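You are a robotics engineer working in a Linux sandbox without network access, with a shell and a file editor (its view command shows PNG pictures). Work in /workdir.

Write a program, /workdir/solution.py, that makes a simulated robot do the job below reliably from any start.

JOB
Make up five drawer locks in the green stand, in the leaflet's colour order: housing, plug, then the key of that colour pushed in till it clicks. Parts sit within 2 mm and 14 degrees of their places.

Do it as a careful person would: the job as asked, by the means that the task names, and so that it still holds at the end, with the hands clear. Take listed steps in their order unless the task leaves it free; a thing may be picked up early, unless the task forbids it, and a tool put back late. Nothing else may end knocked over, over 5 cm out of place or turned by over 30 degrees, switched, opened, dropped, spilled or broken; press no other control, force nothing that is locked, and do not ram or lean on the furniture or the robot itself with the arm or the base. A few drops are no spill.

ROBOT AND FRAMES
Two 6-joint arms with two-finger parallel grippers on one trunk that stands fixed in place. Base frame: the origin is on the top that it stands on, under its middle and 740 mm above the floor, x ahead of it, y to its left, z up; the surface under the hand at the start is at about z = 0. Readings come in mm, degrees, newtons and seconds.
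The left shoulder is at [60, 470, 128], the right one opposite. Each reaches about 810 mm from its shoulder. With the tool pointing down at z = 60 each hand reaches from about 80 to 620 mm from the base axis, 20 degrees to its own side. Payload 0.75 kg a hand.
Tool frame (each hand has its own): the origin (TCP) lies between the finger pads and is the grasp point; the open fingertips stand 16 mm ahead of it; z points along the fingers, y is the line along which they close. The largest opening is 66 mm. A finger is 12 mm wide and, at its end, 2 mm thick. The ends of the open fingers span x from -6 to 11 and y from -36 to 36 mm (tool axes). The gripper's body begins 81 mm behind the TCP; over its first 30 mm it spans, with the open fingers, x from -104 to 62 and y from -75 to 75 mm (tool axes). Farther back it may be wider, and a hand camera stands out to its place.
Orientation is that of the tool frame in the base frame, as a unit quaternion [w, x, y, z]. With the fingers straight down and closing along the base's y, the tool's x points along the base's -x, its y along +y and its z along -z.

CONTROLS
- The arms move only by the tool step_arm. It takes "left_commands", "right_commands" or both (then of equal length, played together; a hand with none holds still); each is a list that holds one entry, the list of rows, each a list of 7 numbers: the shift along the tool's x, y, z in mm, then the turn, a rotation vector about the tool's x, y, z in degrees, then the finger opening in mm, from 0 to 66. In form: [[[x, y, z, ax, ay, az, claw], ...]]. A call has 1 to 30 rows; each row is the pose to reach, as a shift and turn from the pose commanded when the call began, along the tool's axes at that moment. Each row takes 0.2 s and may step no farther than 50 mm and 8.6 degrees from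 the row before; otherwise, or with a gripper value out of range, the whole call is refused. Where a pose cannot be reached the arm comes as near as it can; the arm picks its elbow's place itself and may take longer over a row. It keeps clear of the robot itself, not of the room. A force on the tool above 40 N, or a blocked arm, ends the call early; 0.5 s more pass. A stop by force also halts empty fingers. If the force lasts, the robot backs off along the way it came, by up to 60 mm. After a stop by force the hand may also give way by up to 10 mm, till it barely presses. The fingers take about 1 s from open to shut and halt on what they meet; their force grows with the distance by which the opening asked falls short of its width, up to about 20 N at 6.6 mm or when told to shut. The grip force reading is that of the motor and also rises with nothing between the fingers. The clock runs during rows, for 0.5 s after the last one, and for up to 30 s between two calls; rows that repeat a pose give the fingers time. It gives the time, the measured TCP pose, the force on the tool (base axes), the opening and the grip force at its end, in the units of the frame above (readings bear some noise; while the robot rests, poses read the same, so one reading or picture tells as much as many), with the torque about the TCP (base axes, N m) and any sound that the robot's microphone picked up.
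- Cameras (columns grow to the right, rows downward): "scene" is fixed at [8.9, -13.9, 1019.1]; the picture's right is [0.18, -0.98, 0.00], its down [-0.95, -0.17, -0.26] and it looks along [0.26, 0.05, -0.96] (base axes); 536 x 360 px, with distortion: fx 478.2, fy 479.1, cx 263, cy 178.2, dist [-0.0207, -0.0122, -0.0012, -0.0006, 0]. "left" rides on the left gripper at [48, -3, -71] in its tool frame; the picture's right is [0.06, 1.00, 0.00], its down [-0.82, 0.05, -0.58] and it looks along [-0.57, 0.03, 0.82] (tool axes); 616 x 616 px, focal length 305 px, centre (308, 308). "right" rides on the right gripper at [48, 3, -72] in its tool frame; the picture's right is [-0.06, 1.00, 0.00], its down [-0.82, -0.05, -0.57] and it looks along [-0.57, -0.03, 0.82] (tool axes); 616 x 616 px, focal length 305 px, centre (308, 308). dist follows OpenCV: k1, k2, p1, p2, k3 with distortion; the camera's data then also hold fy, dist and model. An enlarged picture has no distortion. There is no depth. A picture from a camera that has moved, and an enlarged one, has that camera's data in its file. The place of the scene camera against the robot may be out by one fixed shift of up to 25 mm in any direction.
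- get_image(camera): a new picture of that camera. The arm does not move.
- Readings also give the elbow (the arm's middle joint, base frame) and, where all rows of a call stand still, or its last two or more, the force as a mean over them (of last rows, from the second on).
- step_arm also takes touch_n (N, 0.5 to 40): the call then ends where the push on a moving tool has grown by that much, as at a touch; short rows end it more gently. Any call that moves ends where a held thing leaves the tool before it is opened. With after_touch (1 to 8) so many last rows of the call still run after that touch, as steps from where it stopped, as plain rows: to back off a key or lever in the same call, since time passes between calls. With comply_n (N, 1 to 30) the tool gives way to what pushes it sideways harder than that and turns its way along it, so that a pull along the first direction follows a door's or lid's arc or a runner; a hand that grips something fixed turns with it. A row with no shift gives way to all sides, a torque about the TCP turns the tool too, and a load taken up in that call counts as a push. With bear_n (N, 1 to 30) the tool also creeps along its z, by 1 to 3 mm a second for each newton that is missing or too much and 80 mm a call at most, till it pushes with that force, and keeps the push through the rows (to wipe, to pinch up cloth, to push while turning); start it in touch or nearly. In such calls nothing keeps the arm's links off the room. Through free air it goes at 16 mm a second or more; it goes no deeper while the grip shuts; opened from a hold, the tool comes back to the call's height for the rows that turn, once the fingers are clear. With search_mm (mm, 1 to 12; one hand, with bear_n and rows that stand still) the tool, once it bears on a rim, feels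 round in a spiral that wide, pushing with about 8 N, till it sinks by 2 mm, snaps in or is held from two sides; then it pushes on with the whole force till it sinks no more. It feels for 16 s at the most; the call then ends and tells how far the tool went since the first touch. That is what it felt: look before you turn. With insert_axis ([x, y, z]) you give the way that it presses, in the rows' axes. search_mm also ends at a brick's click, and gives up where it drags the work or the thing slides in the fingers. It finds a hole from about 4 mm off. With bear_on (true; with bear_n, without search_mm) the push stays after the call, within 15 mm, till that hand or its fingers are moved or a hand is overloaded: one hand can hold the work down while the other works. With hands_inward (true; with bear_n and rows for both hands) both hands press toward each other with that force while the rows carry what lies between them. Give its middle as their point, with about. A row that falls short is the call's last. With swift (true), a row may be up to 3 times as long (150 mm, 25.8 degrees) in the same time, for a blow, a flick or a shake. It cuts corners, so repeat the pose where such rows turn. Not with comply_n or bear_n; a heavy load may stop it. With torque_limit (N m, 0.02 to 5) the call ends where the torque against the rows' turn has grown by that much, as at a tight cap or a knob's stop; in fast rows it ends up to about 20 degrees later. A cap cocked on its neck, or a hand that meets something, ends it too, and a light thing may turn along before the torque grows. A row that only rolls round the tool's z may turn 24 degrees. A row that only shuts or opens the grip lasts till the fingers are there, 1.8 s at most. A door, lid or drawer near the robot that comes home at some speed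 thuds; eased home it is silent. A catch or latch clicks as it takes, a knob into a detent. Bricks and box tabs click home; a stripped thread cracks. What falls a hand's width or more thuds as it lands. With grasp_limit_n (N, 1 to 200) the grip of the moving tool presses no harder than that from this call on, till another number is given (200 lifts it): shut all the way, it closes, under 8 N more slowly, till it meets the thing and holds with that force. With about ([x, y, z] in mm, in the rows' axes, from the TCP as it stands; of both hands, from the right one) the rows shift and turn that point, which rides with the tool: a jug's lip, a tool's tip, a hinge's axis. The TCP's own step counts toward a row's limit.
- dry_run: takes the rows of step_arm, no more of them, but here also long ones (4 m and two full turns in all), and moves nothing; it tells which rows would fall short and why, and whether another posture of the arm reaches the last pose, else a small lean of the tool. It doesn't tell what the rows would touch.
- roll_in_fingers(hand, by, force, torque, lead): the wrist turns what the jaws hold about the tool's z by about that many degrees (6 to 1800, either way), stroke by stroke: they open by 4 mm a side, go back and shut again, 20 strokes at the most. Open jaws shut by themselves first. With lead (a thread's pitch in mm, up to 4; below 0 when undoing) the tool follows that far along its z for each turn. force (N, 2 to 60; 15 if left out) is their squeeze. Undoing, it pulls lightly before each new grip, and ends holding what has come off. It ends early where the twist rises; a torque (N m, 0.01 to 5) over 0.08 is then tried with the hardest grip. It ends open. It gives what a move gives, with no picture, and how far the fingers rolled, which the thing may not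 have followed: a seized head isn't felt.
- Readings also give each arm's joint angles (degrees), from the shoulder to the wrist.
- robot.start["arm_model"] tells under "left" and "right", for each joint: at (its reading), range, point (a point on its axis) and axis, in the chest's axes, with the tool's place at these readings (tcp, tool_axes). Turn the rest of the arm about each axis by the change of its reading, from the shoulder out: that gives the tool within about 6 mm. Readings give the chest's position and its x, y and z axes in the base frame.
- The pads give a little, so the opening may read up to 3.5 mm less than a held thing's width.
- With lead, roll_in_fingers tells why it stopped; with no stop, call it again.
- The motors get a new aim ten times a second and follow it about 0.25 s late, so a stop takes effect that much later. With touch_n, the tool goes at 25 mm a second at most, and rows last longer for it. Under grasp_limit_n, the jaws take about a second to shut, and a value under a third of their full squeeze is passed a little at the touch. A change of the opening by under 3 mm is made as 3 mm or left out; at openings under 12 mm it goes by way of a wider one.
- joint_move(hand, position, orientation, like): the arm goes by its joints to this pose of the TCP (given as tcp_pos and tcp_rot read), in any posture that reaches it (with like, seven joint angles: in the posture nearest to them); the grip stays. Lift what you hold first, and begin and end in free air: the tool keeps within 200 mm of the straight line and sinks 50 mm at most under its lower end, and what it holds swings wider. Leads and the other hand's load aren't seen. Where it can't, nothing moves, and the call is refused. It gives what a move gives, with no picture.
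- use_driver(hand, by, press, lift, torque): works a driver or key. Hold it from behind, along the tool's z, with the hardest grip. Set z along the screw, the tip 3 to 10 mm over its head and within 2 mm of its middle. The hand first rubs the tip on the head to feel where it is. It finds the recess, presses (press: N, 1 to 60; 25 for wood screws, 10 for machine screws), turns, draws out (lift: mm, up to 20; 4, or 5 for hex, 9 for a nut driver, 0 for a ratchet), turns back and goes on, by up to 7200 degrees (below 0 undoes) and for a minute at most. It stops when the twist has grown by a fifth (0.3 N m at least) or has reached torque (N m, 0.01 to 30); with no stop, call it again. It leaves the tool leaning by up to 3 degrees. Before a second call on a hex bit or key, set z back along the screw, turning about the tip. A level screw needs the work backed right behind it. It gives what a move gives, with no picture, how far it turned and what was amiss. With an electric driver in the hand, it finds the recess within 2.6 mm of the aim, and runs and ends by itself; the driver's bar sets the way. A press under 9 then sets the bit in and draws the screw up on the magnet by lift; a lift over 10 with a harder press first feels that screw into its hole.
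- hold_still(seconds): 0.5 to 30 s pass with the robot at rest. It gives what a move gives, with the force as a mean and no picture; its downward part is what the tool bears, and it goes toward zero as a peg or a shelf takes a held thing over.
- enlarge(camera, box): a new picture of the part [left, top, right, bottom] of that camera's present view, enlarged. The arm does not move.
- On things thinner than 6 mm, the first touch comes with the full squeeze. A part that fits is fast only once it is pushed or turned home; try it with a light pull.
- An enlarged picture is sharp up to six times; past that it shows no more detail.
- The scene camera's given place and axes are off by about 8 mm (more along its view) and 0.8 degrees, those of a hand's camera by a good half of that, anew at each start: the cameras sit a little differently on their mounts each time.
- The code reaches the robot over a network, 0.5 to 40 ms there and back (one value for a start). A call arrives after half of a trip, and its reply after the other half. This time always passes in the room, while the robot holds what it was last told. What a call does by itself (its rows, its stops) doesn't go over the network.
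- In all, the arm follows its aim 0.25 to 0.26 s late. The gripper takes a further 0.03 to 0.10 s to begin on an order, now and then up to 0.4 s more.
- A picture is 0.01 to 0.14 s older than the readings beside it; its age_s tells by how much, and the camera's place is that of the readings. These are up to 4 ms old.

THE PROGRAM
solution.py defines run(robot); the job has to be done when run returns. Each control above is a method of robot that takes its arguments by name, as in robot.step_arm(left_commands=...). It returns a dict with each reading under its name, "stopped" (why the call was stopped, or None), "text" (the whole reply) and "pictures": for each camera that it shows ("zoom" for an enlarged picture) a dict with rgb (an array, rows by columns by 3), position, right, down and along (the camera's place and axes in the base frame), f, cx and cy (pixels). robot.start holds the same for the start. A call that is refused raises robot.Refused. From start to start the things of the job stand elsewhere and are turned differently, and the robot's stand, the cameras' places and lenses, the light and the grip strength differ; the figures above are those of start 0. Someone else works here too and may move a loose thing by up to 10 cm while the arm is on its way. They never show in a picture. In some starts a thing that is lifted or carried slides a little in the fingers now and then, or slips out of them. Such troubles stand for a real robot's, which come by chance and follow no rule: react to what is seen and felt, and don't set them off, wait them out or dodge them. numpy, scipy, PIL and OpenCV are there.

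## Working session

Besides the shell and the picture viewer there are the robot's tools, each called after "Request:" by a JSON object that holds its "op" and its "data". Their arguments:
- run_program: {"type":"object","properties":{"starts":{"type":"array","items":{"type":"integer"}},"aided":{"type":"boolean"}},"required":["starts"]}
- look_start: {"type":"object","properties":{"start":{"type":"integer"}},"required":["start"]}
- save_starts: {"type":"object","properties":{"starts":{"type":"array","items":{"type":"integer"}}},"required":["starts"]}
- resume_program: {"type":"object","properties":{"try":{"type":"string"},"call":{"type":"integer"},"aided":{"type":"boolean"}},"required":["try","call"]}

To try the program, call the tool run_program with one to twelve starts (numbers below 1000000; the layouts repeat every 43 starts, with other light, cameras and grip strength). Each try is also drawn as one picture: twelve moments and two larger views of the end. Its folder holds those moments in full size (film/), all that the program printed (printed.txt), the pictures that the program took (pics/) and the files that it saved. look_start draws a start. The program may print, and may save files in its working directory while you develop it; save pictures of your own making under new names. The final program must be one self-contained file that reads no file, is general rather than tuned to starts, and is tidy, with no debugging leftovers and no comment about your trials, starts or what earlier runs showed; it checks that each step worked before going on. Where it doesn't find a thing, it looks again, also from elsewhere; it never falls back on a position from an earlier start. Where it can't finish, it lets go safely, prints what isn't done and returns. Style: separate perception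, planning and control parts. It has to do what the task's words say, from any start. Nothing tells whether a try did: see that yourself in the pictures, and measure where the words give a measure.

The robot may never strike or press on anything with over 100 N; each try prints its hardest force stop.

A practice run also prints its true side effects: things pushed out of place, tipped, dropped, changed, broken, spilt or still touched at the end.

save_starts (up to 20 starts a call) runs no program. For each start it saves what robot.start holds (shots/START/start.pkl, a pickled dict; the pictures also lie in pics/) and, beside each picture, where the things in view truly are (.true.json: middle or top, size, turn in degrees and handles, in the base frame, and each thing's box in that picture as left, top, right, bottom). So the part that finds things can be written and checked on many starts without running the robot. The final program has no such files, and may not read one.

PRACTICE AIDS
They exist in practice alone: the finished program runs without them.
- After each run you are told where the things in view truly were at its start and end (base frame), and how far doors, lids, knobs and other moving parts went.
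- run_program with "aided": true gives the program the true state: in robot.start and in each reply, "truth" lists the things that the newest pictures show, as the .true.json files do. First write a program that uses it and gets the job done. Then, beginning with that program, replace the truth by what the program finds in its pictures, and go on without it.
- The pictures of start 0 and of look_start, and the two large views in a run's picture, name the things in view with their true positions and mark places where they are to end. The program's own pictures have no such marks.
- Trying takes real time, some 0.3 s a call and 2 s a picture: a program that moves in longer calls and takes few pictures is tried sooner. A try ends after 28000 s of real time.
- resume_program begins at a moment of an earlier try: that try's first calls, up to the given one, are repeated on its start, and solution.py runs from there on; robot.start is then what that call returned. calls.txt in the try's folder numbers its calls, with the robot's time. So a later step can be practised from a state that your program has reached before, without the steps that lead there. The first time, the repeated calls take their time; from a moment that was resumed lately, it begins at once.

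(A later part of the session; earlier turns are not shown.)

```bash
cd /workdir; cat dev/src/10_shapes.py dev/src/20_vision.py dev/src/25_models.py
```

```text
# ---------------------------------------------------------------- the things of the job, in millimetres

COLOURS = ("red", "green", "blue", "yellow", "white")

# The stand's frame lies in the middle of its top, with x from hole 1 to hole 5.
STAND_TOP, STAND_HALF_LENGTH, STAND_HALF_WIDTH, STAND_PLATE = 44.0, 130.0, 20.0, 8.0
STAND_LEG, STAND_FOOT_END, STAND_FOOT = 12.0, 152.0, 5.0
HOLE_PITCH, HOLE_RADIUS, HOLE_FLAT = 50.0, 9.88, 8.73
HOLE_X = HOLE_PITCH * np.arange(-2, 3)
STAND_BOXES = [((-STAND_HALF_LENGTH, -STAND_HALF_WIDTH, -STAND_PLATE), (STAND_HALF_LENGTH, STAND_HALF_WIDTH, 0))] + [
    ((min(s * a, s * b), -STAND_HALF_WIDTH, -STAND_TOP), (max(s * a, s * b), STAND_HALF_WIDTH, top))
    for s in (-1, 1)
    for a, b, top in ((STAND_HALF_LENGTH - STAND_LEG, STAND_HALF_LENGTH, 0),
                      (STAND_HALF_LENGTH, STAND_FOOT_END, STAND_FOOT - STAND_TOP))]

# The shell board, the plug holder and the key holder; a board's frame lies in the middle of its top.
BOARD_HALF_LENGTH, BOARD_HALF_WIDTH, BOARD_HEIGHTS, POCKET, POCKET_PITCH = 95.0, 22.0, (12.0, 24.0, 32.0), (6.2, 7.5), 36.0
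KEY_HOLDER_TOP = 59.0

# The leaflet's frame lies in the middle of its lower edge, with y up its face; the bar is the stand as drawn from above.
LEAFLET_HALF_WIDTH, LEAFLET_HEIGHT, LEAFLET_LEAN = 210.0, 300.0, Pose((0, 0, 3), turn(60 * EX))
LEAFLET_BAR, LEAFLET_BAR_HALF, LEAFLET_SCALE = Pose((135.2, 63.9, 0)), (60.8, 7.9), 0.4

# A part's frame lies in the middle of its top, with z up its axis and y along its notches, keyway or bow.
FLANGE_RADIUS, FLANGE_THICK, FLANGE_CHAMFER = 11.38, 3.05, 0.83
HOUSING_RADIUS, HOUSING_FLAT, HOUSING_LENGTH = 9.65, 8.42, 24.0
BORE_RADIUS, NOTCH_HALF_WIDTH, NOTCH_END = 6.4, 3.62, 8.0
CAP_RADIUS, CAP_THICK, CAP_ROUNDING = 7.39, 3.55, 1.5
PLUG_RADIUS, PLUG_BODY_END, PLUG_LENGTH = 6.11, 28.3, 33.0
KEYWAY_MOUTH, KEYWAY, KEYWAY_CHAMFER = (2.28, 4.78), (1.15, 3.71), 1.4
WAFER_Z, WAFER_HALF_WIDTH, WAFER_END, WAFER_HALF_THICK = -7.43 - 3.54 * np.arange(6), 3.13, 7.46, 0.6
BOW_HALF_WIDTH, BOW_HALF_THICK, BOW_ROUNDING, BOW_CORNER = 12.0, 2.95, 1.0, 4.5
BOW_SIDE_END, BOW_NECK, BOW_END, KEY_SHOULDER, KEY_LENGTH = 17.8, 7.9, 22.6, 26.8, 56.0
RING_SLOT = (4.15, 3.0, 6.0)
BLADE_HALF_THICK = 0.9
BLADE = [(5.22, -BOW_END), (5.22, -KEY_SHOULDER), (3.53, -KEY_SHOULDER), (3.53, -34.3), (2.3, -40.9), (3.48, -44.4), (2.28, -52.1)]

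# A finger's corners as x, distance outward from its pad, z in the tool frame.
FINGER_CORNERS = np.array([(8.6, 0, 16), (8.6, 1.7, 16), (-1.2, 0, 15.4), (-1.2, 1.7, 15.4), (11.3, 9.7, 0), (-6.8, 9.7, 0),
                           (28, 4, -42), (28, 27, -42), (-25, 6, -48), (-25, 27, -48)])
FINGERTIP = np.array([3.7, 0.0, 16.0])
FINGER_ROOT = np.array([(x, y, z) for x, z in ((29, -44), (27, -58), (-25, -48), (18, -70), (-18, -70)) for y in (5, 28)])


def finger_points(corners, width, side):
    return (corners + [0, width / 2, 0]) * [1, side, 1]



def hand_spheres(opening):
    """Spheres that fill the gripper and the wrist, as rows of centre in the tool frame and radius."""
    z = np.array([-70, -57, -45, -35, -26, -18, -11, -5, 0, 4, 8, 12, 16.0])
    back, front, inner, outer = (np.interp(z, [-70, -45, 0, 16], side) for side in
                                 ([-18, -25, -6.8, -1.2], [18, 28, 11.3, 8.6], [5, 4, 0, 0], [28, 27, 9.7, 1.7]))
    fingers = [np.c_[x, side * (y + opening / 2), z, 0.08 * (16 - z)]
               for x in (back, (back + front) / 2, front) for y in (inner, outer) for side in (1, -1)]
    rail = [(x, y, -86, 22) for x in (-14, 14) for y in np.linspace(-64, 64, 7)]
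    body = [(54, 0, -79, 21), (38, 0, -98, 24), (-88, 0, -113, 33), (-58, 0, -113, 33), (0, 0, -125, 46), (0, 0, -165, 46), (0, 0, -200, 50)]
    return np.vstack([*fingers, rail, body])

# ---------------------------------------------------------------- perception: pictures and edge fitting


class View:
    """A picture together with its camera."""

    def __init__(self, picture):
        axes = np.array([picture["right"], picture["down"], picture["along"]], float).T
        self.camera = Pose(picture["position"], orthonormal(axes))
        self.focal = np.array([picture["f"], picture.get("fy", picture["f"])], float)
        self.centre = np.array([picture["cx"], picture["cy"]], float)
        self.dist = picture.get("dist")
        self.rgb = np.ascontiguousarray(picture["rgb"])
        self.size = np.array(self.rgb.shape[1::-1])
        self.hidden = np.zeros(self.rgb.shape[:2], np.uint8)
        self.forget()

    def forget(self):
        """Frees the filtered copies of the picture."""
        self._tones, self._fields = {}, {}

    def tone(self, blur=0.7):
        """Logarithm of the smoothed colours, in which contrasts don't depend on the light."""
        blur = round(blur, 1)
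        if blur not in self._tones:
            self._tones[blur] = np.log(cv2.GaussianBlur(self.rgb.astype(np.float32), (0, 0), blur) + 20)
        return self._tones[blur]

    def field(self, spread):
        """For each pixel and each of eight directions, how near (on the scale of spread pixels) such an edge lies."""
        spread = max(1, round(spread))
        if spread not in self._fields:
            shrink = max(1, spread // 3)
            tone = self.tone(max(0.8, 0.5 * shrink))[shrink // 2::shrink, shrink // 2::shrink]
            gx, gy = (cv2.Sobel(tone, cv2.CV_32F, *axis) / 4 for axis in ((1, 0), (0, 1)))
            sizes = np.stack([contrast(gx * np.cos(a) + gy * np.sin(a), 0)[1] for a in np.arange(8) * np.pi / 8], -1)
            best = sizes.max(-1, keepdims=True) + 1e-6
            sizes = (0.5 * best ** 2 / (best ** 2 + 0.06 ** 2) + 0.5 * best / (best + 0.2)) * (sizes / best) ** 8
            disc = cv2.getStructuringElement(cv2.MORPH_ELLIPSE, (2 * round(0.6 * spread / shrink - 0.3) + 1,) * 2)
            near = cv2.GaussianBlur(cv2.dilate(sizes.astype(np.float32), disc), (0, 0), 0.5 * spread / shrink)
            near -= 0.6 * near.mean(-1, keepdims=True) + 0.08
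            near[self.hidden[shrink // 2::shrink, shrink // 2::shrink] > 0] = 0
            self._fields[spread] = np.pad(near, ((1, 1), (1, 1), (0, 0))), shrink
        return self._fields[spread]

    def depth(self, points):
        return (np.asarray(points, float) - self.camera.p) @ self.camera.R[:, 2]

    def scale(self, point):
        """Pixels to the millimetre at a point."""
        return self.focal[0] / max(float(self.depth(point)), 10.0)

    def project(self, points):
        local = (np.asarray(points, float) - self.camera.p) @ self.camera.R
        xy = local[..., :2] / np.maximum(local[..., 2:], 1.0)
        if self.dist is not None:
            k1, k2, p1, p2, k3 = self.dist
            x, y = xy[..., 0], xy[..., 1]
            r = np.minimum(x * x + y * y, 1.5)
            gain = 1 + r * (k1 + r * (k2 + r * k3))
            xy = np.stack([x * gain + 2 * p1 * x * y + p2 * (r + 2 * x * x),
                           y * gain + 2 * p2 * x * y + p1 * (r + 2 * y * y)], -1)
        return xy * self.focal + self.centre

    def ray(self, uv):
        xy = (np.asarray(uv, float) - self.centre) / self.focal
        return np.concatenate([xy, np.ones_like(xy[..., :1])], -1) @ self.camera.R.T

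    def on_level(self, uv, z):
        ray = self.ray(uv)
        return self.camera.p + ray * (z - self.camera.p[2]) / np.minimum(ray[..., 2:], -1e-3)

    def shows(self, uv, margin=3):
        inside = np.all((uv >= margin) & (uv < self.size - margin), -1)
        at = np.clip(uv, 0, self.size - 1).astype(int)
        return inside & (self.hidden[at[..., 1], at[..., 0]] == 0)

    def hide(self, points):
        """Marks the outline of a convex body as not to be looked at."""
        hull = cv2.convexHull(np.clip(self.project(points), -2e4, 2e4).astype(np.int32))
        cv2.fillConvexPoly(self.hidden, hull, 1)


def sample(image, uv):
    """Bilinear samples of an image; uv counts from the picture's corner."""
    uv = np.asarray(uv, np.float32) - 0.5
    flat = uv.reshape(-1, 2)
    count = len(flat)
    flat = np.pad(flat, ((0, -count % 512), (0, 0))).reshape(-1, 512, 2)
    out = cv2.remap(image, flat, None, cv2.INTER_LINEAR, borderMode=cv2.BORDER_REPLICATE)
    return out.reshape(-1, *image.shape[2:])[:count].reshape(*uv.shape[:-1], *image.shape[2:])


def strokes(points, gap, closed=False, dark=0):
    """Edge samples along a polyline, as rows of point, tangent and dark side (1 left, -1 right, 0 either)."""
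    points = np.asarray(points, float)
    if closed:
        points = np.vstack([points, points[:1]])
    rows = []
        n = max(1, int(round(np.linalg.norm(b - a) / gap)))
        at = a + (np.arange(n)[:, None] + 0.5) / n * (b - a)
        rows.append(np.c_[at, np.tile(unit(b - a), (n, 1)), np.full(n, dark)])
    return np.vstack(rows)


def ring(radius, z, count, dark=0):
    """Edge samples of a level circle round the z axis; its inside is on the left."""
    a = (np.arange(count) + 0.5) * 2 * np.pi / count
    c, s, zero = np.cos(a), np.sin(a), np.zeros(count)
    return np.c_[radius * c, radius * s, zero + z, -s, c, zero, zero + dark]


def placed(edges, pose):
    return np.c_[pose(edges[:, :3]), edges[:, 3:6] @ pose.R.T, edges[:, 6]]


def behind(points, eye, low, high, radius=None):
    """Which points a box hides from the eye; with a radius, the box is cut to a drum round the z axis."""
    way = eye - points
    way = np.where(np.abs(way) < 1e-9, 1e-9, way)
    a, b = (np.array(low) + 0.05 - points) / way, (np.array(high) - 0.05 - points) / way
    enter, leave = np.minimum(a, b).max(1), np.maximum(a, b).min(1)
    if radius is not None:
        square = (way[:, :2] ** 2).sum(1)
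        nearest = -(points[:, :2] * way[:, :2]).sum(1) / square
        miss = ((points[:, :2] + nearest[:, None] * way[:, :2]) ** 2).sum(1)
        half = np.sqrt(np.maximum((radius - 0.05) ** 2 - miss, 0) / square)
        enter, leave = np.maximum(enter, nearest - half), np.minimum(leave, nearest + half)
    return (enter < leave) & (leave > 0) & (enter < 1)


def image_edges(view, edges):
    """Where edge samples fall in a view, and the normals that point to their right side."""
    uv = view.project(edges[:, :3])
    along = unit(view.project(edges[:, :3] + 0.1 * edges[:, 3:6]) - uv)
    return uv, np.c_[-along[:, 1], along[:, 0]]


def contrast(change, dark):
    """Strength, 0 to 1, of colour steps; a step with the wrong side dark counts for nothing."""
    size = (change ** 2).mean(-1) + 2 * change.var(-1)
    size = size * (change.sum(-1) * dark >= 0)
    return size / (size + 0.045 ** 2), np.sqrt(size)


def edge_peaks(view, uv, normal, dark, reach):
    """Offsets and strengths of the colour steps on each normal, within reach pixels."""
    step = max(1.0, round(reach / 10))
    half = int(np.ceil(reach / step)) + 2
    offsets = np.arange(-half, half + 1) * step
    at = uv[:, None] + offsets[None, :, None] * normal[:, None]
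    along = (normal[:, ::-1] * [1, -1])[:, None] * 1.5 * step
    image = view.tone(0.7 * step)
    profile = (sample(image, at - along) + sample(image, at) + sample(image, at + along)) / 3
    strength, size = contrast(profile[:, 2:] - profile[:, :-2], dark[:, None])
    before, here, after = size[:, :-2], size[:, 1:-1], size[:, 2:]
    peak = (here > before) & (here >= after)
    fine = 0.5 * (before - after) / np.minimum(before - 2 * here + after, -1e-9)
    return offsets[2:-2] + np.where(peak, fine, 0) * step, peak * strength[:, 1:-1] * (0.8 + 0.2 * here / (here + 0.2))


class Fit:
    """Result of an edge fit: the pose, the share of edges met, and how many were in sight."""

    def __init__(self, pose, score=0.0, count=0, information=None):
        self.pose, self.score, self.count, self.information = pose, score, count, information

    @property
    def evidence(self):
        return (self.score - 0.3) * self.count


def fit_edges(sights, pose, slack, reaches, prior=None):
    """Moves a pose till the edges of its model lie on the colour steps of the pictures.

    sights are pairs of a view and a model, which gives the edges that an eye in the model's frame sees.
    slack is the expected error of the prior pose in mm and degrees, reaches the search widths in mm.
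    """
    prior = pose if prior is None else prior
    stiffness = 1 / np.maximum(np.asarray(slack, float), 1e-3) ** 2
    fit = Fit(pose)
    for reach in reaches:
        found = []
        for view, model in sights:
            edges = placed(model(pose.inv()(view.camera.p)), pose)
            uv, normal = image_edges(view, edges)
            keep = view.shows(uv) & (view.depth(edges[:, :3]) > 15)
            if keep.sum() < 3:
                continue
            edges, uv, normal = edges[keep], uv[keep], normal[keep]
            pixels = max(2.5, reach * view.scale(edges[:, :3].mean(0)))
            gradient = np.stack([((view.project(edges[:, :3] + 0.01 * e) - uv) * normal).sum(1) for e in np.eye(3)], 1)
            jac = 100 * np.c_[gradient, np.radians(np.cross(edges[:, :3] - pose.p, gradient))]
            found.append((jac, *edge_peaks(view, uv, normal, edges[:, 6], pixels), pixels))
        if not found:
            return Fit(pose)
        step, off = np.zeros(6), pose.minus(prior)
        for share in (0.6, 0.45, 0.33, 0.25, 0.25):
            lhs, rhs, met = np.diag(stiffness), -stiffness * off, []
            for jac, offsets, strengths, pixels in found:
                sigma = max(0.8, share * pixels)
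                liking = strengths * np.exp(-0.5 * ((offsets - (jac @ step)[:, None]) / sigma) ** 2)
                best = liking.argmax(1)[:, None]
                liking, target = np.take_along_axis(liking, best, 1)[:, 0], np.take_along_axis(offsets, best, 1)[:, 0]
                weight = liking / sigma ** 2
                lhs, rhs = lhs + jac.T @ (jac * weight[:, None]), rhs + jac.T @ (weight * target)
                met.append(liking)
            step = np.linalg.solve(lhs, rhs)
        met = np.concatenate(met)
        pose = pose.nudged(step)
        fit = Fit(pose, float(met.mean()), len(met), lhs)
    return fit


def support_of(view, edges, centre):
    """How well the picture bears out a model's edges all round its centre: the mean over the worse half of eight sectors."""
    uv, normal = image_edges(view, edges)
    offsets, strengths = edge_peaks(view, uv, normal, edges[:, 6], max(2.5, view.scale(centre)))
    met = np.where(view.shows(uv), (strengths * np.exp(-0.5 * (offsets / max(1.0, 0.3 * view.scale(centre))) ** 2)).max(1), 0.2)
    sectors = (np.arctan2(*(uv - view.project(centre)).T) // (np.pi / 4)).astype(int) % 8
    return np.sort([met[sectors == k].mean() if (sectors == k).any() else 0.5 for k in range(8)])[:4].mean()


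def slide_scores(view, edges, shifts, blur):
    """How well edges meet the picture's colour steps under each of some shifts in space."""
    uv, normal = image_edges(view, edges)
    at = view.project(edges[None, :, :3] + shifts[:, None])
    image, side = view.tone(blur), normal * blur * 1.4
    strength, size = contrast(sample(image, at + side) - sample(image, at - side), edges[:, 6])
    seen = view.shows(at)
    strength = 0.5 * strength + 0.5 * size / (size + 0.15)
    return ((strength - 0.2) * seen).mean(1)


def match(view, edges, p, R, spread):
    """How well a model's edges meet those of the picture, for many poses given as origins p and axes R."""
    field, shrink = view.field(spread)
    local = np.float32(view.camera.R.T @ R)
    origin = np.float32((p - view.camera.p) @ view.camera.R)
    scores = []
    for k in range(0, len(p), 1500):
        at = local[k:k + 1500] @ np.float32(edges[:, :3].T) + origin[k:k + 1500, :, None]
        along = local[k:k + 1500] @ np.float32(edges[:, 3:6].T)
        depth = np.maximum(at[:, 2], 1)
        x, y = at[:, 0] / depth, at[:, 1] / depth
        way = np.rint(np.arctan2(along[:, 0] - x * along[:, 2], y * along[:, 2] - along[:, 1]) * (8 / np.pi)).astype(int) % 8
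        u, v = (np.clip((c * np.float32(f) + np.float32(centre)) / shrink + 1, 0, limit - 1).astype(int)
                for c, f, centre, limit in zip((x, y), view.focal, view.centre, field.shape[1::-1]))
        scores.append(field[v, u, way].mean(1))
    return np.concatenate(scores)


def hunt(view, edges, p, R, slack, spreads, count=4, crowd=1500):
    """The few best poses of a model, bred from many rough ones with ever smaller changes.

    slack is the first change across the line of sight and along it in mm, and of tilt and turn in degrees;
    spreads are the ever smaller distances in mm over which an edge counts as met.
    """
    random = np.random.default_rng(0)
    scale = view.scale(np.median(p, 0))
    probe = edges[::max(1, len(edges) // 6), :3]
    for round_, spread in enumerate(spreads):
        order = np.argsort(-match(view, edges, p, R, spread * scale))[:crowd]
        p, R = p[order], R[order]
        marks = view.project(probe @ R.transpose(0, 2, 1) + p[:, None])
        free, kept = np.ones(len(p), bool), []
        last = round_ == len(spreads) - 1
        while free.any() and len(kept) < (count if last else count + 40 // (1 + round_)):
            kept.append(free.argmax())
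            free &= np.abs(marks - marks[kept[-1]]).max((1, 2)) > 1.5 * spread * scale
        if last:
            return [Pose(p[k], R[k]) for k in kept]
        parents = np.resize(kept, crowd)
        step = random.normal(size=(crowd, 7)) * np.array(slack)[[0, 0, 0, 1, 2, 2, 3]] * spread / spreads[0]
        step *= random.uniform(0.2, 1, (crowd, 1)) * (np.arange(crowd) >= len(kept))[:, None]
        p = p[parents] + step[:, :3] * [1, 1, 0] + step[:, 3:4] * unit(p[parents] - view.camera.p)
        R = Rotation.from_rotvec(step[:, 4:], degrees=True).as_matrix() @ R[parents]


def spread_out(poses, shifts):
    """Origins and axes of each pose under each shift."""
    return (np.concatenate([pose.p + shifts for pose in poses]),
            np.concatenate([np.broadcast_to(pose.R, (len(shifts), 3, 3)) for pose in poses]))

# ---------------------------------------------------------------- perception: edge models


def finger_model(width):
    outline = np.array([(11.3, 9.7, 0), (8.6, 1.55, 16), (8.6, -0.1, 16), (-1.15, -0.1, 15.4), (-16.1, 4.15, -25)])
    edges = np.vstack([strokes(finger_points(outline, width, side), 1.0, dark=side) for side in (1, -1)])
    return lambda eye: edges


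def flatted_ring(radius, flat, z, count):
    """Edge samples of a circle with two flats at x = +-flat."""
    edges = ring(radius, z, count)
    cut = np.abs(edges[:, 0]) > flat
    edges[cut, 0] = np.sign(edges[cut, 0]) * flat
    edges[cut, 3:6] = np.sign(edges[cut, :1]) * EY
    return edges


def rectangle(x, y, z, gap, dark=0):
    return strokes([(x, -y, z), (x, y, z), (-x, y, z), (-x, -y, z)], gap, closed=True, dark=dark)


def drum(radius, low, high, flat=None):
    return (-(flat or radius), -radius, low), (flat or radius, radius, high), radius


def in_sight(edges, eye, solids):
    return edges[~np.any([behind(edges[:, :3], eye, *solid) for solid in solids], 0)]


def flanks(radius, low, high, eye, gap, flat=np.inf):
    """The two straight sides of a drum's outline."""
    rim = flatted_ring(radius, flat, 0, 120)[:, :2]
    way = rim - eye[:2]
    bearing = np.arctan2(eye[1] * way[:, 0] - eye[0] * way[:, 1], -way @ eye[:2])
    return np.vstack([strokes([(*rim[k], low), (*rim[k], high)], gap) for k in (bearing.argmin(), bearing.argmax())])


def limb(radius, rounding, eye, count):
    """The outline of a drum's rounded top edge."""
    edges = ring(radius, 0, count)
    out, sight = edges[:, :3] / radius, eye - edges[:, :3]
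    slope = np.arctan(-(out * sight).sum(1) / np.where(np.abs(sight[:, 2]) < 1e-3, 1e-3, sight[:, 2]))[:, None]
    edges[:, :3] += rounding * ((np.cos(slope) - 1) * out + (np.sin(slope) - 1) * EZ)
    return edges[slope[:, 0] > 0]


def stand_model(gap=3.0, empty=range(5)):
    """Edges of the stand and of its empty holes."""
    x, y, inner = STAND_HALF_LENGTH, STAND_HALF_WIDTH, STAND_HALF_LENGTH - STAND_LEG
    foot, floor = STAND_FOOT - STAND_TOP, -STAND_TOP
    parts = [strokes([(-x, -y, 0), (x, -y, 0), (x, y, 0), (-x, y, 0)], gap, closed=True)]
    for s in (1, -1):
        parts.append(strokes([(-inner, s * y, floor), (-inner, s * y, -STAND_PLATE), (inner, s * y, -STAND_PLATE),
                              (inner, s * y, floor)], 1.3 * gap))
        parts.append(strokes([(s * x, -y, 0), (s * x, -y, foot), (s * STAND_FOOT_END, -y, foot),
                              (s * STAND_FOOT_END, y, foot), (s * x, y, foot), (s * x, y, 0)], gap))
    for hole in HOLE_X[list(empty)]:
        parts.append(placed(flatted_ring(HOLE_RADIUS, HOLE_FLAT, 0, int(np.clip(72 / gap, 12, 64))), Pose((hole, 0, 0))))
    edges = np.vstack(parts)

    def model(eye):
        return in_sight(edges, eye, STAND_BOXES)

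    return model


def notched_bore(z, gap, dark):
    arc = np.linspace(-1, 1, 15) * np.arccos(NOTCH_HALF_WIDTH / BORE_RADIUS)
    half = np.vstack([BORE_RADIUS * np.c_[np.cos(arc), np.sin(arc)], [(NOTCH_HALF_WIDTH, NOTCH_END), (-NOTCH_HALF_WIDTH, NOTCH_END)]])
    return strokes(np.c_[np.vstack([half, -half]), np.full(2 * len(half), z)], gap, closed=True, dark=dark)


def housing_model(gap=1.0, seated=False, dark=0):
    top, count = FLANGE_RADIUS - FLANGE_CHAMFER, int(48 / gap)
    solids = [drum(top, -FLANGE_CHAMFER, 0), drum(FLANGE_RADIUS, -FLANGE_THICK, -FLANGE_CHAMFER)]
    parts = [notched_bore(0, 0.7 * gap, dark), ring(FLANGE_RADIUS, -FLANGE_CHAMFER, count), ring(FLANGE_RADIUS, -FLANGE_THICK, count),
             ring(top, 0, count // 2)]
    neck, end = 1.7 - HOUSING_LENGTH, HOUSING_RADIUS - 0.85
    if not seated:
        solids += [drum(HOUSING_RADIUS - 0.45, neck, -FLANGE_THICK, HOUSING_FLAT), drum(end, -HOUSING_LENGTH, neck, HOUSING_FLAT)]
        parts += [notched_bore(-HOUSING_LENGTH, gap, -dark), flatted_ring(HOUSING_RADIUS, HOUSING_FLAT, neck, count // 2),
                  flatted_ring(end, HOUSING_FLAT, -HOUSING_LENGTH, count)]
        y = np.sqrt((HOUSING_RADIUS - 0.4) ** 2 - HOUSING_FLAT ** 2)
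        parts += [strokes([(sx * HOUSING_FLAT, sy * y, neck), (sx * HOUSING_FLAT, sy * y, -FLANGE_THICK)], 2.5 * gap)
                  for sx in (1, -1) for sy in (1, -1)]
    edges = np.vstack(parts)

    def model(eye):
        sides = [] if seated else [flanks(HOUSING_RADIUS - 0.2, neck, -FLANGE_THICK, eye, 1.3 * gap, HOUSING_FLAT)]
        return in_sight(np.vstack([edges, *sides]), eye, solids)

    return model


def plug_model(gap=1.0, seated=False):
    count = int(48 / gap)
    solids = [drum(CAP_RADIUS - 0.3, -CAP_THICK, -CAP_ROUNDING)]
    parts = [rectangle(*KEYWAY_MOUTH, 0, 0.8 * gap), ring(CAP_RADIUS, -CAP_THICK, count)]
    if not seated:
        step = PLUG_BODY_END + 2.2
        solids += [drum(PLUG_RADIUS, -PLUG_BODY_END, -CAP_THICK), drum(3.8, -step, -PLUG_BODY_END)]
        parts += [ring(PLUG_RADIUS, -PLUG_BODY_END, count // 2), ring(3.8, -step, count // 4), rectangle(2.5, 2.5, -PLUG_LENGTH, 1.5 * gap)]
        x, root = WAFER_HALF_WIDTH, np.sqrt(PLUG_RADIUS ** 2 - WAFER_HALF_WIDTH ** 2) + 0.05
        for k, z in enumerate(WAFER_Z):
            s = (-1) ** k
            solids.append(((-x, min(0, s * WAFER_END), z - WAFER_HALF_THICK), (x, max(0, s * WAFER_END), z + WAFER_HALF_THICK)))
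            for face in (z - WAFER_HALF_THICK, z + WAFER_HALF_THICK):
                parts.append(strokes([(x, s * root, face), (x, s * WAFER_END, face), (-x, s * WAFER_END, face), (-x, s * root, face)], 2.2 * gap))
    edges, slot = np.vstack(parts), rectangle(*KEYWAY, -KEYWAY_CHAMFER, 0.7 * gap, dark=1)

    def model(eye):
        at_mouth = slot[:, :2] + (eye[:2] - slot[:, :2]) * KEYWAY_CHAMFER / max(eye[2], 1e-3)
        sides = [] if seated else [flanks(PLUG_RADIUS, -PLUG_BODY_END, -CAP_THICK, eye, 1.3 * gap)]
        return np.vstack([slot[np.all(np.abs(at_mouth) < KEYWAY_MOUTH, 1)], limb(CAP_RADIUS, CAP_ROUNDING, eye, count),
                          in_sight(np.vstack([edges, *sides]), eye, solids)])

    return model



def outline(corners, rounding, eye, gap):
    """The outline of a convex body: the hull of its corners, thickened by the rounding."""
    sight = unit(corners.mean(0) - eye)
    across = np.linalg.svd(sight[None])[2][1:]
    angles = np.arange(16) * np.pi / 8
    points = (corners[:, None] + rounding * np.c_[np.cos(angles), np.sin(angles)] @ across).reshape(-1, 3)
    flat = (points - eye) @ across.T / ((points - eye) @ sight)[:, None]
    hull = points[cv2.convexHull(np.float32(1000 * flat), returnPoints=False)[:, 0]]
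    sides = np.roll(hull, -1, 0) - hull
    ends = np.cumsum(np.linalg.norm(sides, axis=1))
    at = np.arange(gap / 2, ends[-1], gap)
    k = np.searchsorted(ends, at)
    return np.c_[hull[k] + sides[k] - (ends[k] - at)[:, None] * unit(sides[k]), unit(sides[k]), 0 * at]


def key_model(gap=1.0, seated=False):
    angles, inner = np.radians([0, 30, 60, 90]), BOW_CORNER - BOW_ROUNDING
    half = np.vstack([[BOW_HALF_WIDTH - BOW_CORNER, -BOW_CORNER] + inner * np.c_[np.cos(angles), np.sin(angles)],
                      [(BOW_HALF_WIDTH - BOW_ROUNDING, -BOW_SIDE_END), (BOW_NECK, BOW_ROUNDING - BOW_END)]])
    corners = np.array([(sx * (BOW_HALF_THICK - BOW_ROUNDING), sy * y, z) for y, z in half for sx in (1, -1) for sy in (1, -1)])
    solids = [((-BOW_HALF_THICK, -y, -z), (BOW_HALF_THICK, y, 0)) for y, z in ((BOW_HALF_WIDTH, BOW_SIDE_END), (BOW_NECK + 1, BOW_END))]
    y, top, bottom = RING_SLOT

    def model(eye):
        parts = [outline(corners, BOW_ROUNDING, eye, 0.6 * gap)]
        if abs(eye[0]) > 0.15 * np.linalg.norm(eye):
            x = np.sign(eye[0]) * BOW_HALF_THICK
            parts.append(strokes([(x, y, -top), (x, -y, -top), (x, -y, -bottom), (x, y, -bottom)], gap, closed=True))
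        if not seated:
            blade = np.array([(np.sign(eye[0]) * BLADE_HALF_THICK, *corner) for corner in BLADE] + [(0, 0.1, -KEY_LENGTH)])
            parts += [in_sight(strokes(blade * [1, side, 1], 0.8 * gap), eye, solids) for side in (1, -1)]
        return np.vstack(parts)

    return model


def board_model(height, gap=4.0):
    x, y = BOARD_HALF_LENGTH, BOARD_HALF_WIDTH
    parts = [rectangle(x, y, 0, gap), rectangle(x, y, -height, gap)]
    parts += [strokes([(sx * x, sy * y, 0), (sx * x, sy * y, -height)], gap) for sx in (1, -1) for sy in (1, -1)]
    if height == BOARD_HEIGHTS[1]:
        parts += [placed(rectangle(*POCKET, 0, gap), Pose((k * POCKET_PITCH, 0, 0))) for k in range(-2, 3)]
    edges = np.vstack(parts)
    return lambda eye: in_sight(edges, eye, [((-x, -y, -height), (x, y, 0))])


def leaflet_model(gap=6.0):
    sheet = placed(rectangle(LEAFLET_HALF_WIDTH, LEAFLET_HEIGHT / 2, 0, gap, dark=-1), Pose(EY * LEAFLET_HEIGHT / 2))
    edges = np.vstack([sheet, placed(rectangle(*LEAFLET_BAR_HALF, 0, gap / 3, dark=1), LEAFLET_BAR)])
    return lambda eye: edges


def bench_model(locks, gap=1.5):
    """Edges of the stand with all that is home in it."""
    stand = stand_model(gap, [lock.index for lock in locks if not lock.parts])
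    seated = [(kind.model(0.6 * gap, seated=True), lock.parts[kind], kind is list(lock.parts)[-1]) for lock in locks for kind in lock.parts]

    def model(eye):
        parts = [stand(eye)]
        for part, pose, topmost in seated:
            edges = part(pose.inv()(eye))
            parts.append(placed(edges if topmost else edges[np.hypot(*edges[:, :2].T) > FLANGE_RADIUS - 1], pose))
        return np.vstack(parts)

    return model
```

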